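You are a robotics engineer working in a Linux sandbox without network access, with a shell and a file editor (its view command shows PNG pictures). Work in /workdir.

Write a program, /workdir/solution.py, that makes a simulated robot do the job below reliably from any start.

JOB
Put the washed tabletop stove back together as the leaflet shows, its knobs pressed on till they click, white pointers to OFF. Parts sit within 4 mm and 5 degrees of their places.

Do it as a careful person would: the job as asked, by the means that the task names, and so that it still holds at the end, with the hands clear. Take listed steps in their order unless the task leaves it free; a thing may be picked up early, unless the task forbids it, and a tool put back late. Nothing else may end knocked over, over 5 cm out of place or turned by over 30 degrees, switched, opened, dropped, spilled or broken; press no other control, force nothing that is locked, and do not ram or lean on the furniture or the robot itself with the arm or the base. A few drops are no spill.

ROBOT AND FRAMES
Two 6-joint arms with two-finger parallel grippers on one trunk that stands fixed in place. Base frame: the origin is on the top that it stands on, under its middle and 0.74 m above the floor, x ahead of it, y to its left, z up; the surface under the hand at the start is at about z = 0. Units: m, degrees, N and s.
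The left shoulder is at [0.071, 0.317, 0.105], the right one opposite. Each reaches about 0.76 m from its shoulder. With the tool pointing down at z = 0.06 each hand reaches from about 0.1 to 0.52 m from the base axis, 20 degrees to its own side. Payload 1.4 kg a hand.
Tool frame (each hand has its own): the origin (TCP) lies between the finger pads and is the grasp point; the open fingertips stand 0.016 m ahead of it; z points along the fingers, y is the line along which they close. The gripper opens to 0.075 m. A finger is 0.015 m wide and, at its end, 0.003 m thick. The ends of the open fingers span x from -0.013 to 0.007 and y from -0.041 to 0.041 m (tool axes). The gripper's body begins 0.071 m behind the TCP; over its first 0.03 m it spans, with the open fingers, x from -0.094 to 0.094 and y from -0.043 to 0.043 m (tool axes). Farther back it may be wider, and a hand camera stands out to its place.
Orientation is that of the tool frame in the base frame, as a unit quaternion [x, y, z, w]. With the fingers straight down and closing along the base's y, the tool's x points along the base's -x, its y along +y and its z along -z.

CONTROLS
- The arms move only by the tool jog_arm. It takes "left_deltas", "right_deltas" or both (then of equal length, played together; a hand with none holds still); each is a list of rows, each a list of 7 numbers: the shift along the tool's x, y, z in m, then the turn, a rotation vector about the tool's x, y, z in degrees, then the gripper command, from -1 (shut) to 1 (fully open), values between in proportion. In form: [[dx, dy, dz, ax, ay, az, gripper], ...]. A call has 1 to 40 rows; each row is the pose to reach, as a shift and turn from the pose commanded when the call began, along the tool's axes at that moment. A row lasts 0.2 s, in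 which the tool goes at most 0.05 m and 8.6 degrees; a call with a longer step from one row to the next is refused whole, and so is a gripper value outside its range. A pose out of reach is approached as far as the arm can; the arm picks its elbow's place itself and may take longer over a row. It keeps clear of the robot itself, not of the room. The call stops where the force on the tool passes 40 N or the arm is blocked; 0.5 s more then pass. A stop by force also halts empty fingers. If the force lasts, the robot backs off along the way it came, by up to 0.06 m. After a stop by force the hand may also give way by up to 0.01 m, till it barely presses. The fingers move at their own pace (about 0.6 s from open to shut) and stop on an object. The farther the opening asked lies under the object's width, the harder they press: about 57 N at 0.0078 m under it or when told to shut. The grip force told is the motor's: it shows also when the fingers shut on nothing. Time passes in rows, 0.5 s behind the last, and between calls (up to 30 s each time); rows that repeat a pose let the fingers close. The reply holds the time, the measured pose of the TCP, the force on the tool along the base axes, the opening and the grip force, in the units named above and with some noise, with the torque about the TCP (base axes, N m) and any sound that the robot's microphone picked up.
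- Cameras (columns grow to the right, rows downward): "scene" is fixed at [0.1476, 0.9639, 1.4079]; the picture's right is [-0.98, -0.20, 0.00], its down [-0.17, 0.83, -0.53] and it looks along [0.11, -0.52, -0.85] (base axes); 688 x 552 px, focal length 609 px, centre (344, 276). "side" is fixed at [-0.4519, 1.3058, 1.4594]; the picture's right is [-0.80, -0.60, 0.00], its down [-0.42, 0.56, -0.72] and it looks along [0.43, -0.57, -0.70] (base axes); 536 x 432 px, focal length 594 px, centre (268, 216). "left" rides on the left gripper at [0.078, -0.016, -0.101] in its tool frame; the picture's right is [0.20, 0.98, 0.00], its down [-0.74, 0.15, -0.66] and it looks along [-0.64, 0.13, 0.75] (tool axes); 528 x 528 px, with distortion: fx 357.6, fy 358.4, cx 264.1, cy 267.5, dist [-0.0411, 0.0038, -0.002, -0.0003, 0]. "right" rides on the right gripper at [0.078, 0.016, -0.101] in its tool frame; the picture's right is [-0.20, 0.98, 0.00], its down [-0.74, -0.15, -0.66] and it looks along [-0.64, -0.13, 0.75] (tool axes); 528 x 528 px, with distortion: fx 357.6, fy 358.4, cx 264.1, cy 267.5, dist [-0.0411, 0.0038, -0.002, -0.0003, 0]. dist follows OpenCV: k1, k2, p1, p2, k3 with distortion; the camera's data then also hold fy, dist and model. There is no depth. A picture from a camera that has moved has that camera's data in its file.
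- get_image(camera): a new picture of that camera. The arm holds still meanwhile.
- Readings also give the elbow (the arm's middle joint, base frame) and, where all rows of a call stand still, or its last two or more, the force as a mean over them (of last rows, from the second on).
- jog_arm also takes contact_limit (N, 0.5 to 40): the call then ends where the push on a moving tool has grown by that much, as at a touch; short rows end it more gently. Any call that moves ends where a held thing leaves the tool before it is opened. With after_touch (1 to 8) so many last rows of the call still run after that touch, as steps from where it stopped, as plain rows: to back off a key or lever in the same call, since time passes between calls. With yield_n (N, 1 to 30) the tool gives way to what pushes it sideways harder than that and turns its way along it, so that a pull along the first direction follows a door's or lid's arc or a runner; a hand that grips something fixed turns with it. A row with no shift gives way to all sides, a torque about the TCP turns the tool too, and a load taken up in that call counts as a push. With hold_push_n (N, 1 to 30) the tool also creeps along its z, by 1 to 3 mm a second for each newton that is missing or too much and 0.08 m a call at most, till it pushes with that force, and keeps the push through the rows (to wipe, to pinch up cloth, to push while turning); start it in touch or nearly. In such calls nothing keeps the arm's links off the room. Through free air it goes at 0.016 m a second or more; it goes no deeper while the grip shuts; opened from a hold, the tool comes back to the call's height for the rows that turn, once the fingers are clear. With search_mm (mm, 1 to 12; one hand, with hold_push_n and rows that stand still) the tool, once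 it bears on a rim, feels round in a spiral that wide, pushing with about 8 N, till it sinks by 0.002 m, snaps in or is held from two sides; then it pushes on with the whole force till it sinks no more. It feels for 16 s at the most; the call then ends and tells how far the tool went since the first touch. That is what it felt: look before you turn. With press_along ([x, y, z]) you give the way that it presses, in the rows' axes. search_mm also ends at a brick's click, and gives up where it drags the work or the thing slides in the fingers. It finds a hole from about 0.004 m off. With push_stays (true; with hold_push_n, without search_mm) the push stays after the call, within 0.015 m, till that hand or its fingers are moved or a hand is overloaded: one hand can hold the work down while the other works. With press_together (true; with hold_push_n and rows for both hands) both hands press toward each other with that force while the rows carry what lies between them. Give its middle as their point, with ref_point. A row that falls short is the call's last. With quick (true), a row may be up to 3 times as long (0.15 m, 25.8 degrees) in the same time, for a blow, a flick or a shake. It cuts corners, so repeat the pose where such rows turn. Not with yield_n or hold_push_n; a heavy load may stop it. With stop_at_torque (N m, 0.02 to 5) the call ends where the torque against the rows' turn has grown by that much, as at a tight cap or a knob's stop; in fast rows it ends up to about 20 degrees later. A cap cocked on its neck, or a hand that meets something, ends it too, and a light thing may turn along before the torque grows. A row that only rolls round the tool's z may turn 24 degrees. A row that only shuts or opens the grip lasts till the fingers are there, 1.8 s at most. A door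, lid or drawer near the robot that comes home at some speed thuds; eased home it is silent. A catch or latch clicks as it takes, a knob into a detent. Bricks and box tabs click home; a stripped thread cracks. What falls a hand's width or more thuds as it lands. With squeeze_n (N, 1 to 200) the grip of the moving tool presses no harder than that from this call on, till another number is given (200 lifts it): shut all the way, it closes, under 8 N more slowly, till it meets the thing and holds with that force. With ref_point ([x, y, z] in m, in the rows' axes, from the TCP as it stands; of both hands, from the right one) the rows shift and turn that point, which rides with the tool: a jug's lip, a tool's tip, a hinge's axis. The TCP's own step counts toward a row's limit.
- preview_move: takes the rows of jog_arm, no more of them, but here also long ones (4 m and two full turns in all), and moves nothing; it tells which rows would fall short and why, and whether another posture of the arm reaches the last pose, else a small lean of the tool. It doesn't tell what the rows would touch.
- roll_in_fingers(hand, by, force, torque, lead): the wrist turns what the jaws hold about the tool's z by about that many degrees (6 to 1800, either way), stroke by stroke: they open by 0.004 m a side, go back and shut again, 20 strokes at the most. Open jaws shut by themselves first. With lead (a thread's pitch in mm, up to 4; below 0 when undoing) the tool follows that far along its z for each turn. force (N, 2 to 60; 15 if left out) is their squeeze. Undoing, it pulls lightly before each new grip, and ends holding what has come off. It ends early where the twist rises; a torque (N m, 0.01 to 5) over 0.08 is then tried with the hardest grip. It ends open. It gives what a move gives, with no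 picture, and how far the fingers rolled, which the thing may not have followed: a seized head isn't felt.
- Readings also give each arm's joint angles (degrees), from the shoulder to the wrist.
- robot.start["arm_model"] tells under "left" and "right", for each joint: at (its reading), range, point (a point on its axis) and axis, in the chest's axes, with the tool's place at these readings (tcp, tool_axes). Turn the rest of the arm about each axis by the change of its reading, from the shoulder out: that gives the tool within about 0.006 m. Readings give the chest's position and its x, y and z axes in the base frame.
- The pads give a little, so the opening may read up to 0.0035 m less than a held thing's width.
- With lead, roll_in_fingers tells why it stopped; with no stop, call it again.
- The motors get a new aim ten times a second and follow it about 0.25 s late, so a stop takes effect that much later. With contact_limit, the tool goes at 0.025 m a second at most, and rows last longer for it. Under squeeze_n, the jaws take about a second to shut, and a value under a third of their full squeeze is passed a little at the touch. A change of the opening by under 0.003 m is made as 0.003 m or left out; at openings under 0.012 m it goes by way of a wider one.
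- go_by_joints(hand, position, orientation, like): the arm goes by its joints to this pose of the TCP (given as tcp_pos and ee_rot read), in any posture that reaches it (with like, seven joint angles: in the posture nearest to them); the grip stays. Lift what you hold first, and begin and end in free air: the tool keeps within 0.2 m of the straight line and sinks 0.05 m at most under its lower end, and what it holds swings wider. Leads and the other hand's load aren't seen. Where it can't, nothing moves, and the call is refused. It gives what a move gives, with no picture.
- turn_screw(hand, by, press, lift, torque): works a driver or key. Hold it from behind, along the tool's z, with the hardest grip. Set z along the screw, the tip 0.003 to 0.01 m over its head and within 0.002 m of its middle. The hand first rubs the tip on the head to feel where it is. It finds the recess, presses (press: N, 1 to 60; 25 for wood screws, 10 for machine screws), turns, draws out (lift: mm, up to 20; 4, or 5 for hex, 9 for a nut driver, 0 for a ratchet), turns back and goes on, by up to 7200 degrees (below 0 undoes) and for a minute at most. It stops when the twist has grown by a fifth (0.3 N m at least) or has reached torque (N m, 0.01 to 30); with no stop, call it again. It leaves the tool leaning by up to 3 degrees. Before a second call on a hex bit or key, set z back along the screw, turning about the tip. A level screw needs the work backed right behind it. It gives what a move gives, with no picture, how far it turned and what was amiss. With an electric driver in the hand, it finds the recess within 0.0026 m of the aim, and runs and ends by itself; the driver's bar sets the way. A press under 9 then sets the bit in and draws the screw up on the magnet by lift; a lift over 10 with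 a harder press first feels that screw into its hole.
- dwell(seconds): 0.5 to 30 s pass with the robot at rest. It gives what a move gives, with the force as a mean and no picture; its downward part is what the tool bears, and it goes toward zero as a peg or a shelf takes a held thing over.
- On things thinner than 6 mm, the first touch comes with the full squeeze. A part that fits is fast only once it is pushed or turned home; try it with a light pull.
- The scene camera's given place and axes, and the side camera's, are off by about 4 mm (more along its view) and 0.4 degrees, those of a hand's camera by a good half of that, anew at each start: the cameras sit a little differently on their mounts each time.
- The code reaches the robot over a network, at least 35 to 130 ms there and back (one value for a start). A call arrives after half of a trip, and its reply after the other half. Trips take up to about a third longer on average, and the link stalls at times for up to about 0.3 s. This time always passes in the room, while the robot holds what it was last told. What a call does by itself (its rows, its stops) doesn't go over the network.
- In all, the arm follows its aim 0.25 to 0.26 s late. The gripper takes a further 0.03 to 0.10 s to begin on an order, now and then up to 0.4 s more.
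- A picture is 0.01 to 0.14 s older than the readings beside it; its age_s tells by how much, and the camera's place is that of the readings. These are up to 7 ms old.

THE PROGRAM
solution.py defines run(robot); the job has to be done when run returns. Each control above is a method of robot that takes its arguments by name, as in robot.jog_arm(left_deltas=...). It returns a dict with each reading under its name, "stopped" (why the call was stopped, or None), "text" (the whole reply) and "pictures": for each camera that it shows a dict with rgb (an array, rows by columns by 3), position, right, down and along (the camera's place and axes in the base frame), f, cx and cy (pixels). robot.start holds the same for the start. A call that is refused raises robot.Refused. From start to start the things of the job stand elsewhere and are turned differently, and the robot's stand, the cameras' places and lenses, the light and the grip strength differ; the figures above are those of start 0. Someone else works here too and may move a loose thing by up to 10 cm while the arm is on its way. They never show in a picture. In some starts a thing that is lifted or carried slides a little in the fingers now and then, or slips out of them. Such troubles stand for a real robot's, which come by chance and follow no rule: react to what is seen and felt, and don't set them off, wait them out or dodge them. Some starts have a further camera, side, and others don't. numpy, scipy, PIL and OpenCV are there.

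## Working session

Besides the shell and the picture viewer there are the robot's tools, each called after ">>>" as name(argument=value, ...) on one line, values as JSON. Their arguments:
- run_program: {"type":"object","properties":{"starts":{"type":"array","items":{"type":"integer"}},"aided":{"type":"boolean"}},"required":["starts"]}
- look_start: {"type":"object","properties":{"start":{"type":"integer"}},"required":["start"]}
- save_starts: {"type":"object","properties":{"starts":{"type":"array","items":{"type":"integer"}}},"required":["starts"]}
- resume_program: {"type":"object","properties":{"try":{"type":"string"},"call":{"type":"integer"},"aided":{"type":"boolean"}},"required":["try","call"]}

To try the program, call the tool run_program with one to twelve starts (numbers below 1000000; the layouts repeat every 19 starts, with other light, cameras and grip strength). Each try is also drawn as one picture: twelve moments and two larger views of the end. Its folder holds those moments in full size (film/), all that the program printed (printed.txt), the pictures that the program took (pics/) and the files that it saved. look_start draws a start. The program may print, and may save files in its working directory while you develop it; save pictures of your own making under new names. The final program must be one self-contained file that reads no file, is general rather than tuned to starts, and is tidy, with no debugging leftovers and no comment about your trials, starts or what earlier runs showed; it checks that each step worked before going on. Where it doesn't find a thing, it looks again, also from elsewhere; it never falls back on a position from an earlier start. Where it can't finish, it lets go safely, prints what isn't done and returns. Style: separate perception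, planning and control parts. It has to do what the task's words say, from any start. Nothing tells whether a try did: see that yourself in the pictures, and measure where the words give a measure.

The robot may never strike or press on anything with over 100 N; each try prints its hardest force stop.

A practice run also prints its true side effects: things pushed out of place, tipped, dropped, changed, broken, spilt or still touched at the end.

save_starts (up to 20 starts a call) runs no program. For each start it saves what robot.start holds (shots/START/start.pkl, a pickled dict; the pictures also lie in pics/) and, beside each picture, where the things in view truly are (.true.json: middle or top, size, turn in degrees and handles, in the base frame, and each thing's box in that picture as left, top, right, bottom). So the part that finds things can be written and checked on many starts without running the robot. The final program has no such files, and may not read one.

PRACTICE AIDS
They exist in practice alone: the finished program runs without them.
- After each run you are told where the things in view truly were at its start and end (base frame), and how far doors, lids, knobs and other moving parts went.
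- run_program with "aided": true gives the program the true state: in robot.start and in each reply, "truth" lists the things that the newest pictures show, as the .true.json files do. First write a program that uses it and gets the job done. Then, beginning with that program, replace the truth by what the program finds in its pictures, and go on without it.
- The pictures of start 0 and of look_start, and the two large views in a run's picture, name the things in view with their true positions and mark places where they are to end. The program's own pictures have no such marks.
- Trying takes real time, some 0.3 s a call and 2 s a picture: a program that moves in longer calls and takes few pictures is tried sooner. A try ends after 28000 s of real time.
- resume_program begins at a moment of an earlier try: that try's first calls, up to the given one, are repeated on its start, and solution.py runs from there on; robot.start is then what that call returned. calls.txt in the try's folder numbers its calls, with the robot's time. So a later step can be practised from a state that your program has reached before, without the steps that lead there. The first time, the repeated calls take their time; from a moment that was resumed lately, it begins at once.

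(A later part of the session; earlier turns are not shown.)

```bash
cd /workdir; cat src/f_grasps.py src/g_control.py; cat dev.py tail4.py
```

```text
REGRIP_COST, SLANT_COST, SNUG_COST = 2.0, 2.5, 3.0
LEANS = np.array([-55, -50, -45, -40, -33, -24, -12, 0, 8, 16, 24, 30, 35, 40, 45, 52, 60, 68])
# How far, in degrees, the jaws may be askew to a part and still right it as they close.
SLANTS = {"bowl": 12, "ring": 9, "cover": 4, "support": 15, "guard": 0, "knob": 18}


def pinch(place, heading, lean, tip, band):
    """The tool's pose with its fingertips at the height tip, and its pads round place within a band of heights."""
    rot = tool_rotation(heading * DEG, lean * DEG)
    pad = np.array([[x, 0, z] for z in np.linspace(0.016, -0.02, 37) for x in np.arange(
        FINGER_FRONT, np.interp(-z, -FINGER[:, 0], FINGER[:, 1]), -MM)])
    lift = tip * MM - (pad[pad[:, 2] > 0] @ rot[2]).min()
    heights = (pad @ rot[2] + lift) / MM
    touching = pad[(band[0] <= heights) & (heights <= band[1])]
    foremost = touching[touching[:, 2] > touching[:, 2].max() - 0.0135]
    return pose(rot, np.r_[np.array(place) * MM - rot[:2] @ foremost.mean(0), lift])


def part_gaps(kind, tools, ahead):
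    """How near a shut hand at these poses comes to a part, leaving out what is farther ahead along the tool."""
    centres, radii = (np.concatenate(both) for both in zip(*(hand_spheres(side, 0.0) for side in SIDE.values())))
    counted = centres[:, 2] < ahead
    return (kind.shape.distance(apply(tools, centres[counted])) - radii[counted]).min(1)


@functools.lru_cache(None)
def grips(kind):
    """The ways to hold a part: tool poses in its frame, widths between the pads, and costs."""
    across, prong = 2 * kind.radius / MM, 51 * np.sqrt(0.5)
    holds = {  # place, heading, height of the fingertips, band of heights that is gripped, width, cost
        "bowl": [((0, y), 0, 5.5, (5.5, 14), 2, 0) for y in (-51, 51)],
        "ring": [((0, 0), 0, tip, (tip, 17), across, cost) for tip, cost in ((4.5, 0), (8, 0.7))],
        "cover": [((0, 0), 0, 4.5, (6, 13.1), across, 0)],
        "support": [((prong, prong), heading, 28, (34, 44.5), 5.2, 0) for heading in (45, 225)],
        "guard": [((0, y), 90, tip, (67, 75), 8, cost + aside)
                  for y, aside in ((-75, 6), (-60, 2.5), (-30, 1), (0, 0), (30, 1))
                  for tip, cost in ((40, 0), (49, 0.3), (58, 1))],
        "knob": [((0, 0), heading, 12, (12, 25), 10.8, 0) for heading in (0, 180)]
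                + [((0, 0), heading, 12, (12, 25), 29.2, 1.5) for heading in (90, 270)]
                + [((0, 0), heading, 3, (3, 8.9), across, 2) for heading in range(0, 360, 20)],
    }[kind.family]
    rows = [(pinch(place, heading, lean, tip, band), width * MM, cost)
            for place, heading, tip, band, width, cost in holds for lean in LEANS]
    tools, widths, costs = (np.array(column) for column in zip(*rows))
    return tools, widths, np.where(part_gaps(kind, tools, -0.06) > 0.004, costs, np.inf)


def alike(kind, frame):
    """All poses in which a part is as good as in the given one."""
    return frame @ pose(rot_z(np.linspace(0, 2 * np.pi, kind.turns or 36, False)))


def open_for(width, snug=False):
    return min(width + (0.012 if snug else 0.022), FULL_OPENING)


def hover_height(kind, snug=False):
    """How far a part is lifted before it goes sideways; a support has to clear the whole burner."""
    return {"support": 0.06, "guard": 0.044}.get(kind.family, 0.04) - 0.01 * snug


def tool_costs(space, tools, opening, hover, floor, caution=1.0, spare=0.0):
    """How awkward each tool pose is to come down to from a height; inf if it can't be done.

    spare is the room that the joints should have left for moves round that pose.
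    """
    (high, room_above), (low, room) = space.model.joints(shift(z=hover) @ tools), space.model.joints(tools)
    room = np.minimum(room, room_above)
    usable = room > 3 * DEG * caution
    costs = np.full(len(tools), np.inf)
    if usable.any():
        high, low = high[usable], low[usable]
        gap, lowest = space.distances(np.vstack([low, (low + high) / 2, high]), opening)
        gap, lowest = gap.reshape(3, -1).min(0), lowest[:len(low)]
        lean = np.arccos(np.clip(-tools[usable, 2, 2], -1, 1))
        cost = ((lean / (28 * DEG)) ** 2 + np.clip(1.5 - (room[usable] - spare) / (7 * DEG), 0, None) ** 2
                + np.clip(1.5 - low[:, 2] / (30 * DEG), 0, None) * 2 + np.clip(2 - gap / 0.006, 0, None) ** 2
                + (low[:, 4] / (45 * DEG)) ** 2 + (low[:, 5] / (150 * DEG)) ** 2)
        if space.leeway:
            cost += np.clip(2.5 - own_gap(space.model.side, low, opening) / 0.004, 0, None) ** 2
        costs[usable] = np.where((gap > 0.002 * caution) & (lowest > floor + 0.001), cost, np.inf)
    for tried in space.tried:
        apart = norm((tools - tried)[:, :3, 3]) / 0.08 + norm((tools - tried)[:, :3, :3].reshape(-1, 9)) / 0.6
        costs += np.interp(apart, [0, 0.2, 2], [3.3, 1.8, 0])
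    return costs


def slanted(holds, widths, slant):
    """Grips with the hand tipped sideways about its fingertips, and raised to keep the lower one clear."""
    closing, tips = holds[:, :3, 1], apply(holds, [[0, 0, 0.014]])[:, 0]
    turn = pose(Rotation.from_rotvec(np.cross(closing, UP) * slant).as_matrix())
    rise = np.clip((widths / 2 + 0.011) * abs(np.sin(slant)) - 0.0025, 0, None)
    return pose(pos=tips + np.outer(rise, UP)) @ turn @ pose(pos=-tips) @ holds


def grip_costs(space, kind, frame, slant=0.0, snug=False):
    """For each of a part's grips: the cost of using it at a pose, the tool's pose, and the part's in the tool.

    slant is in units of what the part tolerates. A snug hand comes from lower, and less open.
    """
    holds, widths, _ = grips(kind)
    space = dataclasses.replace(space, leeway=0.006 * snug)
    turned = alike(kind, frame)
    tools = turned[:, None] @ slanted(holds, widths, slant * SLANTS[kind.family] * DEG)
    floor = max(apply(frame, outline(kind))[:, 2].min(), frame[2, 3] - 0.002)
    costs, spare = np.empty(tools.shape[:2]), 8 * DEG * (kind is GUARD)
    for width in np.unique(widths):
        some = tools[:, widths == width]
        costs[:, widths == width] = tool_costs(space, some.reshape(-1, 4, 4), open_for(width, snug),
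                                               hover_height(kind, snug), floor, spare=spare).reshape(some.shape[:2])
    best = costs.argmin(0)
    return costs.min(0), tools[best, np.arange(len(holds))], inv(turned[best] @ holds) @ frame


def pick_options(space, kind, frame):
    """Sets of grips on a part, as costs, tool poses, holds and snugness; the riskier ones only if they may pay."""
    options, least = [], np.inf
    for slant, snug in ((0, False), (1, False), (0, True), (0.5, True), (1, True), (1.7, False), (2.4, False)):
        extra = SLANT_COST * slant ** 1.5 + SNUG_COST * snug
        if not options or (least > extra + 1 and kind is not GUARD):
            for way in {-slant, slant}:
                costs, tools, holds = grip_costs(space, kind, frame, way, snug)
                options.append((costs + grips(kind)[2] + extra, tools, holds, snug))
                least = min(least, options[-1][0].min())
    return options


def tipping_cost(degrees):
    """The price of setting a part down on one edge, from where it rocks flat."""
    return np.where(abs(degrees) <= 30, (degrees / 15) ** 2, np.inf)


def tipped(kind, place, hold):
    """Poses in which a held part may be let go at a free place, level or on one edge, and their costs."""
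    closing = unit(hold[1, :3] * [1, 1, 0])
    angles = np.array([0] if kind is GUARD else [0, -10, 10, -20, 20, -30, 30])
    vectors = np.vstack([np.outer(angles, closing), np.outer(angles[1:5], np.cross(closing, UP))])
    turns = pose(Rotation.from_rotvec(vectors * DEG).as_matrix())
    turns[:, 2, 3] = -apply(turns, outline(kind))[..., 2].min(1)
    spins = np.arange(0, 360, {KNOB: 360, GUARD: 180}.get(kind, 10)) * DEG
    poses = place @ pose(rot_z(spins))[:, None] @ turns
    return poses.reshape(-1, 4, 4), np.tile(tipping_cost(norm(vectors)), len(poses))


@dataclasses.dataclass
class Transfer:
    """One arm takes a part with a grip and sets it down: on a seat, or where it can be gripped anew."""
    cost: float
    arm: str
    tool: np.ndarray
    hold: np.ndarray        # the part's pose in the tool frame once the pads have lined it up
    width: float
    snug: bool
    target: np.ndarray
    guided: bool            # whether the part goes over a guide there
    final: bool


def plan_transfer(spaces, thing, seat, stops, arms=tuple(SIDE)):
    """The first leg of the easiest way to bring a part to a seat, with one stop if that helps.

    Each stop is a pose, and whether the part has to go over a guide there.
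    """
    kind = thing.kind
    _, widths, own = grips(kind)
    picks = [(name, *option) for name in arms for option in pick_options(spaces[name], kind, thing.frame)]
    cocking = (kind is KNOB) * np.resize(LEANS / 10, len(widths)) ** 2     # a leaning hand turns as it presses
    finals = {name: 1.5 * grip_costs(space, kind, seat)[0] + cocking for name, space in spaces.items()}

    def leg(places, extra, target, guided, final):
        for name, costs, tools, holds, snug in picks:
            costs = costs + places[name]
            k = costs.argmin()
            yield Transfer(costs[k] + extra, name, tools[k], holds[k], widths[k], snug, target, guided, final)

    best = min(leg(finals, 0, seat, True, True), key=lambda plan: plan.cost)
    least = min(pick[1].min() for pick in picks) + min(costs.min() for costs in finals.values())
    for stop, guided in stops if best.cost > least + REGRIP_COST else ():
        there = {name: grip_costs(space, kind, stop)[0] for name, space in spaces.items()}
        onward = REGRIP_COST + min((there[name] + own + finals[name]).min() for name in spaces)
        if not guided:
            there = {name: (costs.reshape(-1, 1, len(LEANS)) + tipping_cost(LEANS[:, None] - LEANS)).min(2).ravel()
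                     for name, costs in there.items()}
        best = min(best, *leg({name: 0.6 * costs for name, costs in there.items()}, onward, stop, guided, False),
                   key=lambda plan: plan.cost)
    return best if np.isfinite(best.cost) else None


NUDGE = 0.055


@functools.lru_cache(None)
def pokes(kind):
    """Poses from which the shut fingers push a part along x: from behind it, or from within if it is hollow."""
    heading, lean, roll = (grid.ravel() * DEG for grid in np.meshgrid(
        np.arange(0, 360, 30), np.arange(-30, 51, 10), [-20, 0, 20]))
    rot, bore = tool_rotation(heading, lean) @ rot_x(roll), kind.shape.tubes[:, 0].max()
    tools = np.vstack([pose(rot, [x, 0, min(kind.height - 0.003, 0.013)] - 0.012 * rot[..., 2])
                       for x in [-kind.radius - 0.012] + [bore - 0.012] * int(bore > 0)])
    return tools[part_gaps(kind, tools, 0.02) > 0.002]


def plan_nudge(space, thing, limit):
    """A push that takes a part to where it is easy to grip, as the tool's pose and its way.

    None if there is none that costs less than the limit.
    """
    kind, hover, floor = thing.kind, hover_height(thing.kind), thing.frame[2, 3]
    best = limit, None
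    for turn in rot_z(np.arange(0, 360, 15) * DEG):
        way, tools = NUDGE * turn[:, 0], pose(turn, np.r_[thing.middle[:2], floor]) @ pokes(kind)
        frames = pose(pos=np.outer([0.2, 0.4, 0.6, 0.8], way)) @ thing.frame
        if space.gaps(apply(frames, outline(kind)), 0).min() < 0.002:
            continue
        afterwards = min((grip_costs(space, kind, frames[-1], slant)[0] + grips(kind)[2]).min()
                         + SLANT_COST * abs(slant) for slant in (-1, 0, 1))
        if afterwards < best[0]:
            costs = (afterwards + 2 * tool_costs(space, tools, 0, hover, floor)
                     + tool_costs(space, shift(*way) @ tools, 0, hover, floor))
            best = min(best, (costs.min(), (tools[costs.argmin()], way)), key=lambda option: option[0])
    return best[1]


def board_spots(things):
    """Places that are known to be on a board: where parts lie flat on it, and halfway between those."""
    flat = [thing.frame[:3, 3] for thing in things if thing.kind is not GUARD
            and tilt_of(thing.frame) < 3 * DEG and abs(thing.frame[2, 3] - BOARD_HEIGHT) < 0.005]
    return [(a + b) / 2 for k, a in enumerate(flat) for b in flat[k:] if norm(a - b) < 0.4]


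def free_spots(spots, kind, things):
    """For each arm, the two handiest of the spots where a part would lie clear of the things."""
    def is_free(spot):
        return all(thing.kind.shape.distance(apply(inv(thing.frame), [spot + 0.005 * UP]))[0]
                   > kind.radius + (0.035 if thing.kind is GUARD else 0.012)
                   and (thing.kind is GUARD or norm(spot - thing.middle) > thing.kind.radius) for thing in things)

    free = list(filter(is_free, spots))
    return [shift(*spot) for side in SIDE.values()
            for spot in sorted(free, key=lambda spot: abs(norm((spot - arm_base(side))[:2]) - 0.36))[:2]]


def descent(start, gate, end):
    """Heights for the rows of a straight way down, and the number of the row at the gate."""
    gate = min(gate, start - 0.012)
    above = np.linspace(start, gate, 8)
    return np.r_[above, np.linspace(gate, end, int((gate - end) / 0.003) + 2)[1:]], len(above) - 1


# Marks give the guard's pose over its seat, in mm: each end across its slot, the shift towards the first end,
# and each end's height.
MARKS_SPAN = np.array([[3.3, 3.3, -6, 40, 46], [3.3, 3.3, 4, 0, 0]])


@dataclasses.dataclass
class Brushing:
    """How one end of the guard is worked into its clip, in marks."""
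    end: int            # 0 for the first end, 1 for the second
    start: list
    swing: list         # to either side
    free: list          # the marks in which nothing holds the guard before that end touches
    home: list          # where it goes once it has dropped in


FIRST_END = Brushing(0, [0, 0, -6, 41, 42], [3.3, 3.3, 0, 0, 0], [1, 1, 1, 1, 1], [[0, 0, -5, 8, 38]])
SECOND_END = Brushing(1, [0, 0, 4.5, 10, 38], [0, 3.3, 0, 0, 0], [1, 1, 0, 1, 1], [[0, 0, 3, 4, 7], [0, 0, 1, -3, -3]])


def guard_poses(seat, first, marks):
    """Poses of the guard over its seat; first is the side (1 or -1) of the end that goes ahead."""
    across_first, across_second, along, height_first, height_second = marks.T * MM
    slope = first / (2 * GUARD.radius)
    turn = rot_z(slope * (across_second - across_first)) @ rot_x(slope * (height_first - height_second))
    place = np.c_[(across_first + across_second) / 2, first * along, (height_first + height_second) / 2]
    return seat @ pose(turn, place)


def guard_marks(seat, first, frame):
    """The marks of a pose of the guard."""
    across, along, height = apply(inv(seat) @ frame, np.outer([first, -first], [0, GUARD.radius, 0])).T / MM
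    return np.r_[across, first * along.mean(), height]


def centred(hold, planned):
    """A part's pose in the tool frame once the pads have lined it up as planned along their closing axis."""
    turn = Rotation.align_vectors([[0, 1, 0]], [hold[:3, :3] @ planned[1, :3]])[0].as_matrix()
    tips = shift(z=0.012)
    hold = tips @ pose(turn) @ inv(tips) @ hold
    return shift(y=planned[1, 3] - hold[1, 3]) @ hold


def settled(seen, before):
    """A newly seen pose, level if it is nearly so, and not spun about the axis of a round part."""
    frame = seen.frame
    if tilt_of(frame) < 3 * DEG and seen.kind is not GUARD:
        middle = shift(z=seen.kind.height / 2)
        frame = pose(rot_z(yaw_of(frame)), (frame @ middle)[:3, 3]) @ inv(middle)
    return frame if seen.kind.turns else frame @ pose(rot_z(yaw_of(inv(frame) @ before)))


# ======================================================================
# Control
# ======================================================================
class Setback(Exception):
    """A step didn't work; the caller may look again and repeat it."""


@contextlib.contextmanager
def going_on():
    """Tell of a setback, and go on behind the block."""
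    try:
        yield
    except Setback as setback:
        print("Setback:", setback)


def read_pose(reply, name):
    return pose(Rotation.from_quat(reply[name + "_ee_rot"]).as_matrix(), reply[name + "_tcp_pos"])


def posture_of(reply, name):
    side = SIDE[name]
    j = np.array(reply[name + "_joint angles"]) * DEG
    rough = np.array([-side * j[0], j[1], j[3], j[4], -side * (j[5] - np.pi / 2), -side * j[6]])
    fine = inverse(side, read_pose(reply, name))
    return fine if abs(fine - rough).max() < 0.4 * DEG else rough


class Arm:
    """One arm's readings and commands, in the joint angles that its motors read."""
    LAG = np.array([0.25, 0.55, 0.5, 0.55, 0.4, 0.35]) * DEG     # how far friction keeps a joint behind
    RUN_IN = 1.2 * DEG                                            # how far it must go to lag that steadily

    def __init__(self, robot, name):
        self.robot, self.name, self.side = robot, name, SIDE[name]
        self.clicked = False
        self.read(robot.start)
        self.aim = forward(self.side, self.q)
        self.aim_known = False
        self.opening = FULL_OPENING
        self.bias = np.zeros(6)
        self.command = self.q
        self.burden = None      # the guard's centre in the tool frame, while the arm bears it

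    def read(self, reply):
        self.reply = reply
        self.q = posture_of(reply, self.name)
        self.width = reply[self.name + "_gripper_width"]
        self.clicked |= any(sound in str(reply.get("heard")) for sound in ("snap", "click"))

    def play(self, poses, openings=None, **options):
        """Send poses as rows of one call; returns why it was cut short, or None."""
        openings = np.full(len(poses), self.opening) if openings is None else openings
        steps = to_vector(inv(self.aim) @ np.asarray(poses)) * ([1] * 3 + [1 / DEG] * 3)
        rows = np.c_[steps, 2 * openings / FULL_OPENING - 1]
        try:
            self.read(self.robot.jog_arm(**{self.name + "_deltas": rows.tolist()}, **options))
        except self.robot.Refused as refusal:
            raise Setback("a move was refused: %s" % refusal) from refusal
        self.aim = poses[-1]
        trouble = self.reply["stopped"] or ("out of reach" if "out of reach" in self.reply["text"] else None)
        if trouble or "hold_push_n" in options:
            self.aim, self.aim_known = forward(self.side, self.q), False
        return trouble

    def run(self, postures, **options):
        """Go through postures, a row each, with rows added where a step would be too long."""
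        poses, self.command = [self.aim], postures[-1]
        if self.burden is not None:
            postures = postures - sag(self.side, postures, self.burden)
        for target in forward(self.side, np.clip(postures, JOINT_LOW - DEG, JOINT_HIGH + DEG)):
            origin, step = poses[-1], to_vector(inv(poses[-1]) @ target)
            count = int(max(norm(step[:3]) / 0.046, norm(step[3:]) / (8 * DEG))) + 1
            poses += [origin @ from_vector(step * (k + 1) / count) for k in range(count)]
        for k in range(1, len(poses), 40):
            stopped = self.play(poses[k:k + 40], **options)
            if stopped:
                return stopped
        return None

    def travel(self, path, speed=1.0):
        """Follow a path of postures, starting and ending gently."""
        places = forward(self.side, path)
        steps = to_vector(inv(places[:-1]) @ places[1:])
        length = np.r_[0, np.cumsum(np.maximum.reduce([
            norm(steps[:, :3]) / 0.04, norm(steps[:, 3:]) / (7 * DEG),
            abs(np.diff(path, axis=0)).max(1) / (8 * DEG)]) + 1e-6)]
        count = int(length[-1] / speed) + 4
        pace = np.minimum(np.minimum(np.arange(1, count + 1), np.arange(count, 0, -1)), 4)
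        marks = np.cumsum(pace) / pace.sum() * length[-1]
        rows = np.stack([np.interp(marks, length, column) for column in path.T], 1)
        self.must(self.run(np.vstack([rows, rows[-1:]])))

    def rehearse(self, path, gate, tolerance):
        """Rows that follow a path exactly from its row number gate on, in spite of friction and sag.

        The arm runs up to the gate until it arrives within the tolerance, and ends at the first row.
        """
        way = np.where(path[-1] >= path[gate], 1, -1)
        fade = np.clip(1 - np.arange(len(path)) / (gate - 1), 0, 1)[:, None]
        lacking = np.maximum(self.RUN_IN - (path[gate - 1] - path[0]) * way, 0)
        rows = path + way * (self.LAG - lacking * fade)
        rows = np.vstack([rows[0] - 2 * way * self.LAG, rows])
        self.bias = np.zeros(6)
        for attempt in range(4):
            self.must(self.run(np.vstack([rows[:1], rows[:gate + 2], rows[gate + 1]]) + self.bias))
            miss = to_vector(inv(forward(self.side, path[gate])) @ forward(self.side, self.q))
            back = rows[gate::-2] + self.bias
            self.bias += (path[gate] - self.q) * (1 if attempt == 0 else 0.7)
            self.must(self.run(np.vstack([back, rows[0] + self.bias])))
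            if norm(miss[:3]) + 0.03 * norm(miss[3:]) < tolerance:
                break
        return rows + self.bias

    def follow(self, path):
        """Go along a short path, each joint led by its lag."""
        lead = np.sign(np.gradient(path, axis=0)) * self.LAG
        self.must(self.run((path + lead + self.bias)[np.r_[:len(path), -1]]))

    def stroke(self, before, q, lead):
        """Go straight from one posture to the next, aiming ahead of it by a lead and by each joint's lag."""
        self.must(self.run(np.linspace(self.command, q + np.sign(q - before) * self.LAG + lead, 5)[1:]))

    def creep(self, path, free):
        """Go through postures one by one. The first free ones touch nothing, and teach how far the joints trail."""
        lead = self.command - self.q
        for k, (before, q) in enumerate(zip([self.q, *path], path)):
            self.stroke(before, q, lead)
            lead += 0.7 * (q - self.q) * (k < free)

    def press(self, down, force):
        """Push straight along a direction in the tool frame, then ease off."""
        self.play([self.aim] * 12, hold_push_n=force, press_along=list(down))
        print("   press", self.reply["stopped"], self.reply.get("heard"))
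        self.rezero()

    def feel_round(self, down, reach):
        """Push gently along a direction in the tool frame, circling until the load sinks in; then ease off."""
        self.play([self.aim] * 6, hold_push_n=6, search_mm=reach / MM, press_along=list(down))
        print("   feel", self.reply["stopped"], self.reply.get("heard"))
        self.rezero()

    def must(self, trouble):
        if trouble:
            raise Setback("the %s arm was held up: %s" % (self.name, trouble))

    def grip(self, opening):
        self.opening = float(np.clip(opening, 0, FULL_OPENING))
        if self.play([self.aim] * 4):
            self.play([self.aim] * 4)

    def shut(self, width):
        """Grip something of a width, in small steps so that the first finger there doesn't flick it away."""
        openings = np.repeat(np.arange(self.opening, max(width - 0.007, 0.012), -0.004), 2)
        self.play([self.aim] * len(openings), openings)
        self.grip(0)

    def open_wide(self):
        if self.opening < FULL_OPENING:
            self.grip(FULL_OPENING)

    def holds(self, width, slack=0.004):
        """Whether the shut fingers have something of about this width between them."""
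        return self.opening == 0 and self.width > 0.0008 and abs(self.width - width) < slack

    def rezero(self):
        """Command the pose that the arm has. That ends a push, and makes the command known again after a stop."""
        here = forward(self.side, self.q)
        try:
            self.read(self.robot.go_by_joints(
                hand=self.name, position=here[:3, 3].tolist(),
                orientation=Rotation.from_matrix(here[:3, :3]).as_quat().tolist(),
                like=list(self.reply[self.name + "_joint angles"])))
        except self.robot.Refused:
            return
        self.aim, self.aim_known = here, True


# ---------------------------------------------------------------- dev logging
import pickle as _pk, time as _tm, sys as _sys, traceback as _tb
class _Log:
    def __init__(s, r):
        s.r = r; s.start = r.start; s.Refused = r.Refused; s.f = open('log.pk', 'wb'); s.n = 0; s.truth = r.start.get('truth'); s.put('start', {}, r.start); s.clock = 0
    def put(s, name, kw, rep):
        d = dict(rep); d['pictures'] = {k: {**p, 'rgb': cv2.imencode('.png', p['rgb'])[1]} for k, p in rep.get('pictures', {}).items()}
        _pk.dump((name, kw, d), s.f); s.f.flush()
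    def note(s, name, **kw): _pk.dump(('note', name, kw), s.f); s.f.flush()
    def __getattr__(s, name):
        def call(**kw):
            if _tm.process_time() > 1100: raise RuntimeError('dev cpu cap')
            try: rep = getattr(s.r, name)(**kw)
            except s.r.Refused as e: print('REFUSED', name, str(e)[:200]); _pk.dump(('refused', kw, str(e)), s.f); raise
            s.n += 1; s.put(name, kw, rep); s.truth = rep.get('truth', s.truth); s.clock = rep.get('clock', s.clock)
            if rep.get('stopped'): print('  STOP', s.n, rep['stopped'])
            return rep
        return call
def _instrument(robot,job):
    w=job.shop; g=globals(); pic=w.picture; trk=g['track']; reh=Arm.rehearse; run_=Arm.run
    def picture(arm,*a,**k):
        v=pic(arm,*a,**k); v.n=robot.n; robot.note('view',frame=v.frame,arm=arm.name,width=arm.width,mount=w.model(arm).mount,tool=w.tool(arm),stove=w.stove,n=robot.n,tag=_sys._getframe(1).f_code.co_name,things=[(t.kind.name,t.frame,t.seat) for t in w.things]); return v
    def track(view,kind,frame,*a,**k):
        r=trk(view,kind,frame,*a,**k); robot.note('track',n=view.n,kind=kind.name,prior=frame,frame=r.frame,score=r.score,tag=_sys._getframe(1).f_code.co_name); return r
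    def run(s,rows,**k):
        r=run_(s,rows,**k); robot.note('run',n=robot.n,arm=s.name,last=np.array(rows)[-1],q=s.q,tag=_sys._getframe(1).f_code.co_name); return r
    def rehearse(s,path,gate,tol,*a):
        robot.note('rehearse',n=robot.n,arm=s.name,path=path,gate=gate,tol=tol); return reh(s,path,gate,tol,*a)
    w.picture=picture; g['track']=track; Arm.rehearse=rehearse; Arm.run=run
def show(f):
    return (to_vector(f) * ([1e3] * 3 + [1 / DEG] * 3)).round(1)
def run(robot):
    robot=_Log(robot); t0=_tm.process_time(); job=Assembly(robot); w=job.shop; np.set_printoptions(precision=1,suppress=True,linewidth=150)
    out=open('dev.txt','w'); real=print
    def pr(*a):
        real('%3d'%robot.n,*a,file=out,flush=True)
        if not str(a[0]).startswith(' '): real(robot.n,*a)
    globals()['print']=pr
    _instrument(robot,job)
    try:
        with going_on():
            job.prepare(); print(' lacking',[k.name for k in w.lacking(KINDS)],len(w.things))
            job.build(_STEPS)
        job.finish()
    except Exception: print(_tb.format_exc(limit=-3))
    print('cpu',round(_tm.process_time()-t0),'clock',robot.clock)
_STEPS=STEPS
```

```bash
cd /workdir; grep -n -v brush runs/027_start312/dev.txt | head -90 | cut -c1-200; echo; grep -n -v brush runs/027_start307/dev.txt | head -40 | cut -c1-200
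```

```text
1: 65    leaflet [196.1  68.9 -53.   -0.9  30.    3.2]
2: 98  lacking ['large flame cover', 'medium flame cover', 'knob'] 13
3:107    guard 0.44 [ 2.7 76.4 -0.1  0.1  0.   0.3]
4:109    under 0.76 [-4.7  0.3 -0.1  0.  -0.  -1.6]
5:109  > wind guard 0 right final cost 6.8 lean 35 
6:113    reach [ 0.9  0.7 -0.3]
7:115    width 0.0078
8:122    both 0.73 [-0.   0.6  0.3 -0.2  0.2  0.3] [-2.9 -2.6 -0.  45.4 49. ]
26:146    both 0.73 [ 1.2 -1.5 -0.5  0.1 -0.6  0.1] [ 2.6  3.8 -4.6 10.  36.7]
59:178 Setback: the guard doesn't drop into its clip
60:186    both 0.72 [-0.9 -0.3  0.3 -1.6  0.1  0.1] [-0.1 -3.  -0.  47.2 58.2]
79:211    both 0.7 [ 1.4 -1.2  0.4  0.3 -0.2 -0.2] [ 2.6  2.1 -5.2 12.1 40.6]
112:243 Setback: the guard doesn't drop into its clip
113:251    both 0.7 [-1.2  0.6 -1.  -0.6  0.3  0. ] [-0.3 -1.8 -0.6 50.7 53.3]
131:275    both 0.73 [ 0.7 -0.5  1.1 -0.1 -0.5  0.1] [ 1.9  2.8 -5.   8.5 39. ]
164:307 Setback: the guard doesn't drop into its clip
165:315    both 0.72 [-1.   0.2  0.1 -0.4  0.5 -0.1] [-2.9 -7.3 -0.7 46.1 50.6]
184:340    both 0.71 [ 1.6 -2.3  0.4  0.1 -0.5  0.1] [ 2.   0.6 -6.  12.3 37.8]
212:374    both 0.66 [-1.  -8.2 -0.3 -8.3  0.2  0.2] [ 0.8  0.8  7.  -0.8 34.7]
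213:374 Setback: the guard's second end missed its clip
214:382    both 0.73 [-1.3 -0.5  1.3 -0.9 -0.2 -0.2] [-0.6 -3.2  0.2 49.4 54. ]
232:406    both 0.78 [ 0.8 -0.9  0.1  0.4 -0.8 -0. ] [ 2.6  2.7 -5.2 12.3 36.9]
265:438 Setback: the guard doesn't drop into its clip
266:446    both 0.72 [-0.4 -2.3 -0.  -2.9 -0.7  0.2] [-3.6 -3.2 -1.6 38.7 57.7]
284:470    both 0.76 [ 0.7 -0.4 -0.2  0.1  0.4  0.1] [ 2.5  3.5 -4.4 10.  38.6]
317:502 Setback: the guard doesn't drop into its clip
318:510    both 0.7 [-1.3 -1.5 -0.5 -1.3  0.2 -0.2] [ 0.1 -4.1 -1.7 46.8 54.3]
335:533    both 0.72 [2.2 0.1 0.3 0.6 0.2 0.2] [ 2.5  5.2 -2.2 11.7 37.3]
368:565 Setback: the guard doesn't drop into its clip
369:573    both 0.71 [-0.5 -0.9 -0.4 -1.1 -0.1  0.3] [-6.4 -5.1 -1.1 42.1 49.4]
387:597    both 0.79 [-0.9 -1.6  2.5 -0.7  0.2 -0.2] [ 1.7 -0.1 -4.5  9.2 42. ]
419:635    both 0.67 [ 0.8 -9.5 -0.1 -9.   0.7  0.3] [-0.3  3.5  9.8 -0.8 36. ]
420:635 Setback: the guard's second end missed its clip
421:636 Setback: the wind guard doesn't go home
422:638   STOP 638 stopped in row 4 (right hand): the force on the tool changed by as much as was asked; the commanded pose now lies on the row's line, as far along as the tool got
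423:652    guard 0.41 [ 25.1  14.3 -18.6   5.5  -8.5   0.3]
424:661    guard 0.37 [  7.2 116.5  -0.1   0.   -0.   -0.9]
425:664    under 0.33 [-7.5  0.1 -0.   0.   0.  -2.8]
426:664 Setback: the wind guard isn't under the hand
427:673    guard 0.38 [  3.3 -24.1  -0.2   0.    0.    0. ]
428:682    guard 0.42 [  0.6 -13.3   0.1  -0.    0.    0.3]
429:684    under 0.3 [-3.  -0.   0.  -0.  -0.  -0.9]
430:684 Setback: the wind guard isn't under the hand
431:693    guard 0.4 [ 4.1 -4.1  0.  -0.  -0.   1.9]
432:702    guard 0.36 [-2.2 -5.8 -0.  -0.  -0.  -0.1]
433:704    under 0.24 [ 6.9  0.   0.1 -0.   0.   1.6]
434:704 Setback: the wind guard isn't under the hand
435:713    guard 0.44 [ 1.8  1.8 -0.2  0.  -0.  -0.6]
436:722    guard 0.32 [ -0.6 -82.5   0.1  -0.    0.   -0.2]
437:722 Setback: the wind guard isn't where it was
438:722 Setback: no wind guard could be put on
439:722    inspect
440:742    guard 0.29 [ -2.6 -14.   -0.1   0.   -0.   -5.5]
441:742 Setback: the wind guard isn't where it was
442:763    guard 0.36 [10.7 -7.4  0.  -0.  -0.   2.1]
443:765    under 0.42 [ 7.8  0.2  0.   0.  -0.   0.2]
444:765 Setback: the wind guard isn't under the hand
445:774    guard 0.3 [ 1.  18.   0.   0.   0.   0.2]
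446:795    guard 0.33 [15.3  7.4  0.1 -0.  -0.   1.3]
447:795 Setback: the wind guard isn't where it was
448:808   STOP 808 stopped in row 5 (right hand): the arm was blocked; the commanded pose is now the measured one
449:808 Setback: the right arm was held up: stopped in row 5 (right hand): the arm was blocked; the commanded pose is now the measured one
450:810   STOP 810 stopped in row 5 (right hand): the arm was blocked (forearm on something outside); the commanded pose is now the measured one
451:810 Setback: the right arm was held up: stopped in row 5 (right hand): the arm was blocked (forearm on something outside); the commanded pose is now the measured one
452:810 Setback: no wind guard could be put on
453:810    inspect
454:812   STOP 812 stopped in row 5 (right hand): the arm was blocked; the commanded pose is now the measured one
455:812 Setback: the right arm was held up: stopped in row 5 (right hand): the arm was blocked; the commanded pose is now the measured one
456:814   STOP 814 stopped in row 5 (right hand): the arm was blocked; the commanded pose is now the measured one
457:814 Setback: the right arm was held up: stopped in row 5 (right hand): the arm was blocked; the commanded pose is now the measured one
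458:814 REFUSED go_by_joints it found no way there; nothing moved
459:815   STOP 815 stopped in row 6 (right hand): the arm was blocked (forearm on something outside); the commanded pose is now the measured one
460:815 Setback: the right arm was held up: stopped in row 6 (right hand): the arm was blocked (forearm on something outside); the commanded pose is now the measured one
461:815 REFUSED go_by_joints it found no way there; nothing moved
462:816   STOP 816 stopped in row 6 (right hand): the arm was blocked (forearm on something outside); the commanded pose is now the measured one
463:816 Setback: the right arm was held up: stopped in row 6 (right hand): the arm was blocked (forearm on something outside); the commanded pose is now the measured one
464:816 REFUSED go_by_joints it found no way there; nothing moved
465:817   STOP 817 stopped in row 6 (right hand): the arm was blocked (forearm on something outside); the commanded pose is now the measured one
466:817 Setback: the right arm was held up: stopped in row 6 (right hand): the arm was blocked (forearm on something outside); the commanded pose is now the measured one
467:817 Setback: no wind guard could be put on
468:817    inspect
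469:817 REFUSED go_by_joints it found no way there; nothing moved
470:818   STOP 818 stopped in row 6 (right hand): the arm was blocked (forearm on something outside); the commanded pose is now the measured one
471:818 Setback: the right arm was held up: stopped in row 6 (right hand): the arm was blocked (forearm on something outside); the commanded pose is now the measured one
472:818 REFUSED go_by_joints it found no way there; nothing moved
473:819   STOP 819 stopped in row 6 (right hand): the arm was blocked (forearm on something outside); the commanded pose is now the measured one
474:819 Setback: the right arm was held up: stopped in row 6 (right hand): the arm was blocked (forearm on something outside); the commanded pose is now the measured one
475:819 REFUSED go_by_joints it found no way there; nothing moved
476:820   STOP 820 stopped in row 6 (right hand): the arm was blocked (forearm on something outside); the commanded pose is now the measured one
477:820 Setback: the right arm was held up: stopped in row 6 (right hand): the arm was blocked (forearm on something outside); the commanded pose is now the measured one

1: 37    leaflet [182.3 -20.5 -53.    2.   30.   -7.3]
2: 70  lacking ['large flame ring'] 15
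3: 79    guard 0.5 [-5.3 -4.6  0.5  0.  -0.  -0.2]
4: 81    under 0.71 [ 1.3  0.  -0.1  0.   0.   0.7]
5: 81  > wind guard 0 right final cost 7.2 lean 16 
6: 85    reach [ 0.6 -0.7  1.4]
7: 87    width 0.0068
8: 94    both 0.67 [ 0.9 -0.3 -0.9 -0.2 -0.4  0.2] [-1.5 -2.9 -1.6 44.  47.2]
26:118    both 0.66 [ 0.  -1.1 -1.5  0.3  0.3  0.1] [-0.1  1.6 -4.7  6.  33.6]
43:141    both 0.64 [-0.9  0.5 -0.9 -0.5  0.6  0.1] [-0.6  0.6  1.3 -2.  -2.2]
44:154    guard 0.58 [-13.2   1.6  -1.4   0.3   9.3   0.1]
45:163    guard 0.54 [-13.8   1.5   0.6  -0.    8.5  -0.1]
46:163 Setback: the wind guard doesn't rest as it should
47:172    guard 0.55 [-10.8  -0.1   0.6   0.1   8.2   0.2]
48:172 Setback: the wind guard can't be gripped
49:181    guard 0.52 [-8.2 -0.2 -1.4  0.3  8.5  0.3]
50:181 Setback: the wind guard can't be gripped
51:190    guard 0.54 [ 0.8 -0.4 -1.6 -0.7  2.  -1.4]
52:190 Setback: the wind guard can't be gripped
53:199    guard 0.54 [ 0.5 -0.7  1.7  0.7 -3.1  1.4]
54:199 Setback: the wind guard can't be gripped
55:199 Setback: no wind guard could be put on
56:199    inspect
57:208    guard 0.53 [-2.2  0.8 -1.2 -0.6  3.6 -1. ]
58:208 Setback: the wind guard can't be gripped
59:217    guard 0.53 [ 3.1 -0.3  1.3  0.6 -4.2  1. ]
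60:217 Setback: the wind guard can't be gripped
61:226    guard 0.52 [-1.6  0.4 -1.2 -0.5  3.2 -0.8]
62:226 Setback: the wind guard can't be gripped
63:235    guard 0.53 [-0.1 -0.5  1.3  0.5 -2.   0.9]
64:235 Setback: the wind guard can't be gripped
65:244    guard 0.53 [-0.5  0.3 -1.3 -0.6  2.4 -1.1]
66:244 Setback: the wind guard can't be gripped
67:244 Setback: no wind guard could be put on
68:244    inspect
69:253    guard 0.52 [ 1.3 -0.2  1.3  0.6 -3.   1. ]
70:253 Setback: the wind guard can't be gripped
71:262    guard 0.52 [-1.6  0.4 -1.3 -0.5  3.3 -0.9]
72:262 Setback: the wind guard can't be gripped
73:271    guard 0.54 [ 1.7 -0.6  1.4  0.5 -3.3  0.9]
```

```bash
cd /workdir; cat src/h_task.py
```

```text
# ======================================================================
# Task
# ======================================================================
class Workshop:
    """The robot together with what it knows of the table: moving about, and looking."""
    DRIFT = 0.0012      # how far a calibrated camera may be from where it is believed to be

    def __init__(self, robot):
        self.robot = robot
        self.arms = {name: Arm(robot, name) for name in SIDE}
        self.samples = robot.start["pictures"]
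        self.mounts = {name: inv(read_pose(robot.start, name)) @ camera_pose(self.samples[name]) for name in SIDE}
        self.calibration = self.uncalibrated(self.samples["scene"])
        self.leaflet = NEAREST_LEAFLET
        self.things = []
        self.parked = set()
        self.unseen = {}
        self.tried = []

    def uncalibrated(self, picture):
        """A calibration that knows only roughly where a fixed camera's picture has the stove."""
        return Calibration(self.mounts, guess_stove(View(picture, Lens(picture), camera_pose(picture))))

    @property
    def stove(self):
        return self.calibration.stove

    @property
    def floor(self):
        """The height that hands keep above, for the sake of parts that haven't been found."""
        return 0.095 if self.lacking([GUARD]) else 0.06

    def model(self, arm):
        return self.calibration.arms[arm.name]

    def tool(self, arm):
        return self.model(arm).tool(arm.q)

    def other(self, arm):
        return self.arms["left" if arm.name == "right" else "right"]

    def lens(self, arm):
        return Lens(self.samples[arm.name], self.model(arm).mount, arm.width)

    def bodies(self, without=None):
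        return fixtures(self.stove, self.leaflet) + fittings(self.stove) + self.covers(without)

    def covers(self, without=None):
        return [(thing.kind.shape, thing.frame) for thing in self.things if thing is not without]

    def space(self, arm, without=None, alone=False):
        """The room that an arm has; if it is to be alone, with the other arm taken as parked."""
        other = self.other(arm)
        q = parking(self.space(other)) if alone and other.name not in self.parked else other.q
        return Space(self.model(arm), self.bodies(without), arm_points(other.side, q), self.floor, self.tried)

    def nearest_arm(self, point):
        return min(self.arms.values(), key=lambda arm: norm(point - arm_base(arm.side)))

    def on_stove(self, point):
        return (abs(apply(inv(self.stove), point))[:2] < [PLATE_DEPTH / 2 + 0.005, PLATE_WIDTH / 2 + 0.005]).all()

    def beneath(self, frame):
        """Where a part would lie if it fell straight down."""
        return upright(frame, PLATE_HEIGHT if self.on_stove(frame[:3, 3]) else TABLE_LEVEL)

    # ------------------------------------------------------------------ moving
    def park(self, arm):
        if arm.name not in self.parked:
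            self.drive(arm, parking(self.space(arm)))
            self.parked.add(arm.name)

    def park_both(self):
        for arm in sorted(self.arms.values(), key=lambda arm: abs(self.tool(arm)[1, 3])):
            self.park(arm)

    def move(self, arm, goal, load=None, without=None):
        """Take an arm through free air to a posture, the other arm out of its way first."""
        self.park(self.other(arm))
        self.drive(arm, goal, load, without)

    def drive(self, arm, goal, load=None, without=None):
        self.parked.discard(arm.name)
        if not arm.aim_known:
            arm.rezero()
        path = self.space(arm, without).route(arm.q, goal, arm.width, load)
        if path is None:
            raise Setback("no way was found for the %s arm" % arm.name)
        arm.travel(path, 1.0 if load is None else 0.6)

    def postures(self, arm, tools):
        path, room = self.model(arm).joints(tools)
        if room.min() < -DEG:
            raise Setback("a move is out of the %s arm's reach" % arm.name)
        return path

    def line(self, arm, tool, heights):
        """Postures with the tool at these heights above a pose."""
        return self.postures(arm, pose(pos=np.outer(heights, UP)) @ tool)

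    def lift(self, arm, height):
        """Raise the hand straight up by a height, or as far as the arm can."""
        path, room = self.model(arm).joints(pose(pos=np.outer(np.linspace(0, height, 8)[1:], UP)) @ self.tool(arm))
        gap = own_gap(arm.side, np.vstack([arm.q, path]), arm.width)
        path = path[np.minimum.accumulate((room > -DEG) & (gap[1:] > min(gap[0], 0) - 0.002))]
        if len(path):
            arm.follow(np.vstack([arm.q, path]))

    # ------------------------------------------------------------------ looking
    def picture(self, arm, doubt=None, fewest=np.inf):
        """A view from the hand's camera.

        With a doubt, its pose is set right by the stove in it; if that shows at least the fewest
        words, the calibration learns from it.
        """
        picture = self.robot.get_image(camera=arm.name)["pictures"][arm.name]
        read_camera = camera_pose(picture)
        view = View(picture, self.lens(arm), self.model(arm).camera(arm.q, read_camera))
        if doubt:
            if arm.width > FULL_OPENING - 0.0005:
                self.calibration.add_fingertips(arm.name, view)
            seen, information, words = sight_stove(view, self.stove, doubt, self.covers())
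            stove_in_camera = inv(view.frame) @ seen
            if words >= fewest:
                self.calibration.add(arm.name, arm.q, read_camera, stove_in_camera, information)
            view.frame = self.stove @ inv(stove_in_camera)
        return view

    def calibrate(self, arm, count=8):
        """Look at the stove's lettering from postures as unlike each other as can be.

        Returns the views that show it, their poses taken from the stove.
        """
        used, views = [], []
        while len(views) < count and len(used) < 2 * count:
            model, words = self.model(arm), apply(self.stove, [place for _, place in LETTERING])
            targets = apply(self.stove, [[STEM_X + 0.02, k * BURNER_PITCH / 2, 0] for k in range(-2, 3)])
            q = np.vstack([viewpoints(model, target, [0.2, 0.25, 0.3]) for target in targets])
            seen = coverage(model, self.lens(arm), q, words, 25, 0.4).sum(1)
            weights = [1, 1, 1, 1, 1, 0.4]
            novelty = np.min([norm((q - old) * weights) for old in used], 0) if used else 0.2 * seen
            posture = first_clear(self.space(arm, alone=True), q,
                                  np.where(seen >= 5, -novelty - 0.03 * seen, np.inf), arm.width)
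            if posture is None:
                break
            used.append(posture)
            self.move(arm, posture)
            doubt = 0.02 if len(views) < 2 else 0.008 if len(views) < 5 else 0.005
            view = self.picture(arm, doubt, 5 if len(views) < 2 else 4)
            if len(self.calibration.sightings[arm.name]) > len(views):
                view.frame = inv(self.stove) @ view.frame
                views.append(view)
        if len(views) < 3:
            raise Setback("the %s hand's camera doesn't find the stove" % arm.name)
        return views

    def look_at(self, arm, target, distance=0.18, earlier=(), alone=True):
        """A steep view of a point from about a distance, and from elsewhere than the earlier views.

        If the arm isn't to be alone, the other one stays where it is.
        """
        model = self.model(arm)
        aimed, others = viewpoints(model, target, [0.18, 0.21, 0.24, 0.28, 0.33]), overviews(model)
        q = np.vstack([aimed, others[coverage(model, self.lens(arm), others, target[None], 40, 0.6)[:, 0]]])
        eyes = (model.tool(q) @ model.mount)[:, :3, 3]
        costs = (4 * abs(norm(target - eyes) - distance) + abs(np.arccos(unit(eyes - target)[:, 2]) - 0.45)
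                 + 0.2 * abs(q[:, 5]) + (np.arange(len(q)) >= len(aimed))
                 + sum(np.clip(1 - norm(eyes - view.eye) / 0.1, 0, 1) for view in earlier))
        posture = first_clear(self.space(arm, alone=alone), q, costs, FULL_OPENING, 0.015)
        if posture is None:
            raise Setback("the %s arm can't get a look at a place" % arm.name)
        arm.open_wide()
        (self.move if alone else self.drive)(arm, posture)
        return self.picture(arm, self.DRIFT if target[2] > PLATE_HEIGHT and self.on_stove(target) else None, 4)

    def look_twice(self, arm, target, distance, alone=True):
        """Two views of a point, from different sides."""
        first = self.look_at(arm, target, distance, alone=alone)
        return [first, self.look_at(arm, target, distance, [first], alone)]

    def table_points(self, arm):
        """Places beside the stove that the arm can reach."""
        x, y = (grid.ravel() for grid in np.meshgrid(np.arange(-0.27, 0.31, 0.03), np.arange(0.25, 0.68, 0.03)))
        points = np.c_[x + self.stove[0, 3], y * arm.side + self.stove[1, 3], 0 * x + BOARD_HEIGHT]
        reach = norm((points - arm_base(arm.side))[:, :2])
        return points[(reach > 0.07) & (reach < 0.69)]

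    def sweep(self, arm, most):
        """Views over the table on an arm's side, of those places first that have been shown least."""
        points, q = self.table_points(arm), overviews(self.model(arm))
        worth = self.unseen.get(arm.name, np.ones(1))
        worth = self.unseen[arm.name] = np.resize(worth, len(points)) / worth.max()
        shown = coverage(self.model(arm), self.lens(arm), q, points, 35, 0.45)
        for _ in range(most):
            gain = shown @ worth
            posture = first_clear(self.space(arm, alone=True), q, np.where(gain > 0, -gain, np.inf), arm.width)
            if posture is None or (worth > 0.1).mean() < 0.03:
                return
            chosen = norm(q - posture).argmin()
            worth[shown[chosen]] *= 0.15
            shown[chosen] = False
            self.move(arm, posture)
            yield self.picture(arm)

    # ------------------------------------------------------------------ keeping track of the parts
    def lacking(self, kinds):
        return [kind for kind in kinds if sum(thing.kind is kind for thing in self.things) < len(kind.seats)]

    def has_room(self, thing):
        """Whether a part could really be there, clear of stove, leaflet, walls and robot."""
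        least = 0.4 * min(thing.kind.radius, 0.02)
        return all(shape.distance(apply(inv(frame), [thing.middle]))[0] > (0 if shape is CASING else least)
                   for shape, frame in fixtures(self.stove, self.leaflet))

    def is_gone(self, view, thing):
        covers, ray = self.bodies(thing), thing.middle - view.eye
        if norm(ray) > 0.33 or -unit(ray)[2] < 0.6 or share_in_view(view, thing.kind, thing.frame, covers) < 0.85:
            return False
        again = track(view, thing.kind, thing.frame, [0.005] * 3 + [0.05] * 3, covers, 8)
        return again.score < 0.5 or not has_hue(view, thing.kind, again.frame)

    def take_stock(self, view):
        """Bring the list of the parts that lie beside the stove up to date with a view."""
        screens = [(CASING, self.stove)] + [(thing.kind.shape, thing.frame) for thing in self.things
                                            if thing.kind is GUARD or self.on_stove(thing.middle)]
        found = [thing for thing in find_parts(view, TABLE_LEVEL, screens) if self.has_room(thing)]
        for old in list(self.things):
            lying = old.kind is not GUARD and not self.on_stove(old.middle)
            if lying and not any(overlap(old, new) for new in found) and self.is_gone(view, old):
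                self.things.remove(old)
        for new in found:
            rivals = [old for old in self.things if old.seat is None and overlap(old, new)]
            if all(old.doubtful or merit(new) > merit(old) - 0.08 for old in rivals):
                self.things = [old for old in self.things if old not in rivals] + [new]

    def spot(self, view, kind, last=None):
        """Look in a view for an unlisted part of a kind, lying anyhow; last is where it may have fallen."""
        others = [thing for thing in self.things if not thing.doubtful]
        covers = fixtures(self.stove, self.leaflet) + fittings(self.stove) + [(other.kind.shape, other.frame) for other in others]
        starts = [] if last is None else [last]
        for level in (TABLE_LEVEL, PLATE_HEIGHT + 0.008):
            places = np.vstack([seeds(view, kind.family, level, covers[:2]), rim_seeds(view, kind, level)])
            starts += [shift(*place) for place in places if self.on_stove(place) == (level > PLATE_HEIGHT)
                       and (last is None or norm(place - last[:3, 3]) < 0.14)]
        fits = [fit_fallen(view, kind, start, covers) for start in starts]
        fits = [thing for thing in fits if well_seen(view, thing, covers) and self.has_room(thing)
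                and not any(mistakable(view, thing, other) for other in others)]
        if fits:
            self.things.append(max(fits, key=lambda thing: thing.score))

    def survey(self, kinds, views_per_arm, closely=False):
        """Look over the table on both sides until parts of all the kinds are known."""
        for arm in sorted(self.arms.values(), key=lambda arm: arm.name in self.parked):
            views = []
            for view in self.sweep(arm, views_per_arm):
                self.take_stock(view)
                views.append(view)
                for kind in self.lacking(kinds) if closely else ():
                    self.spot(view, kind)
                if not self.lacking(kinds):
                    return
            guard = find_guard(views, BOARD_HEIGHT) if self.lacking([GUARD]) else None
            if guard is not None:
                self.things.append(Thing(GUARD, guard))
            if not self.lacking(kinds):
                return

    def search(self, kind):
        """Look for a missing part: round the stove, then on it, then round it more closely."""
        self.survey([kind], 6)
        if kind is GUARD:
            return
        for y in BURNERS.values():
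            if self.lacking([kind]):
                target = apply(self.stove, [0, y * BURNER_PITCH, 0.01])
                self.spot(self.look_at(self.nearest_arm(target), target, 0.26), kind)
        if self.lacking([kind]):
            self.survey([kind], 6, closely=True)

    def locate(self, thing, arm):
        """Look closely where a part is believed to be, and round there; returns it as found, or None."""
        if thing.kind is GUARD:
            return self.locate_guard(thing)
        thing.doubtful, views, found = True, [], []
        kin = [other for other in self.things if other.kind is thing.kind and other is not thing]
        for distance in (0.16 + 1.1 * thing.kind.radius, 0.3):
            views.append(self.look_at(arm, thing.middle, distance, views))
            for examine in (self.take_stock, functools.partial(self.spot, kind=thing.kind, last=thing.frame)):
                if not found:
                    examine(views[-1])
                    found = [new for new in self.things if new.kind is thing.kind and new is not thing
                             and not any(norm(new.middle - other.middle) < new.kind.radius for other in kin)]
            if found:
                break
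        if thing in self.things:
            self.things.remove(thing)
        return min(found, key=lambda new: norm(new.middle - thing.middle), default=None)

    def see_guard(self, thing, distance=0.21):
        """The guard as two views of either end show it."""
        ends = sorted(apply(thing.frame, [[0, y, 0.05] for y in (-0.195, 0.195)]),
                      key=lambda end: self.nearest_arm(end).name in self.parked)
        views = [view for end in ends for view in self.look_twice(self.nearest_arm(end), end, distance)]
        sight = guard_on_stove if self.on_stove(thing.middle) else standing_guard
        seen = sight(views, thing.frame, self.bodies(thing))
        print("   guard", round(seen.score, 2), show(inv(thing.frame) @ seen.frame))
        return seen

    def locate_guard(self, thing):
        seen = self.see_guard(thing)
        self.things.remove(thing)
        if seen.score < 0.35:
            return None
        self.things.append(seen)
        return seen

    def rests(self, thing, views):
        """Whether a part rests at its pose. The given views are tried first, and new ones are added to them."""
        kind, bodies, tries = thing.kind, self.bodies(thing), []
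        if kind is GUARD:
            return self.guard_rests(thing)
        waiting = [view for view in views if norm(view.eye - thing.middle) < 0.3 and view.shows(thing.middle, 0)]
        for _ in range(len(waiting) + 2):
            if not waiting:
                waiting = [self.look_at(self.nearest_arm(thing.middle), thing.middle, 0.16 + kind.radius, tries)]
                views += waiting
            tries.append(waiting.pop())
            seen = track(tries[-1], kind, thing.frame, [0.003] * 3 + [0.1] * 3, bodies, 8)
            print("   rests", round(seen.score, 2), show(inv(thing.frame) @ seen.frame))
            if rests_at(seen, thing.frame):
                return True
        return False

    def guard_rests(self, thing):
        """Whether the guard stands at its pose; if it doesn't, it is listed where it is seen."""
        for distance in (0.21, 0.27):
            seen = self.see_guard(thing, distance)
            if rests_at(seen, thing.frame):
                return True
        thing.frame = seen.frame
        return False
```

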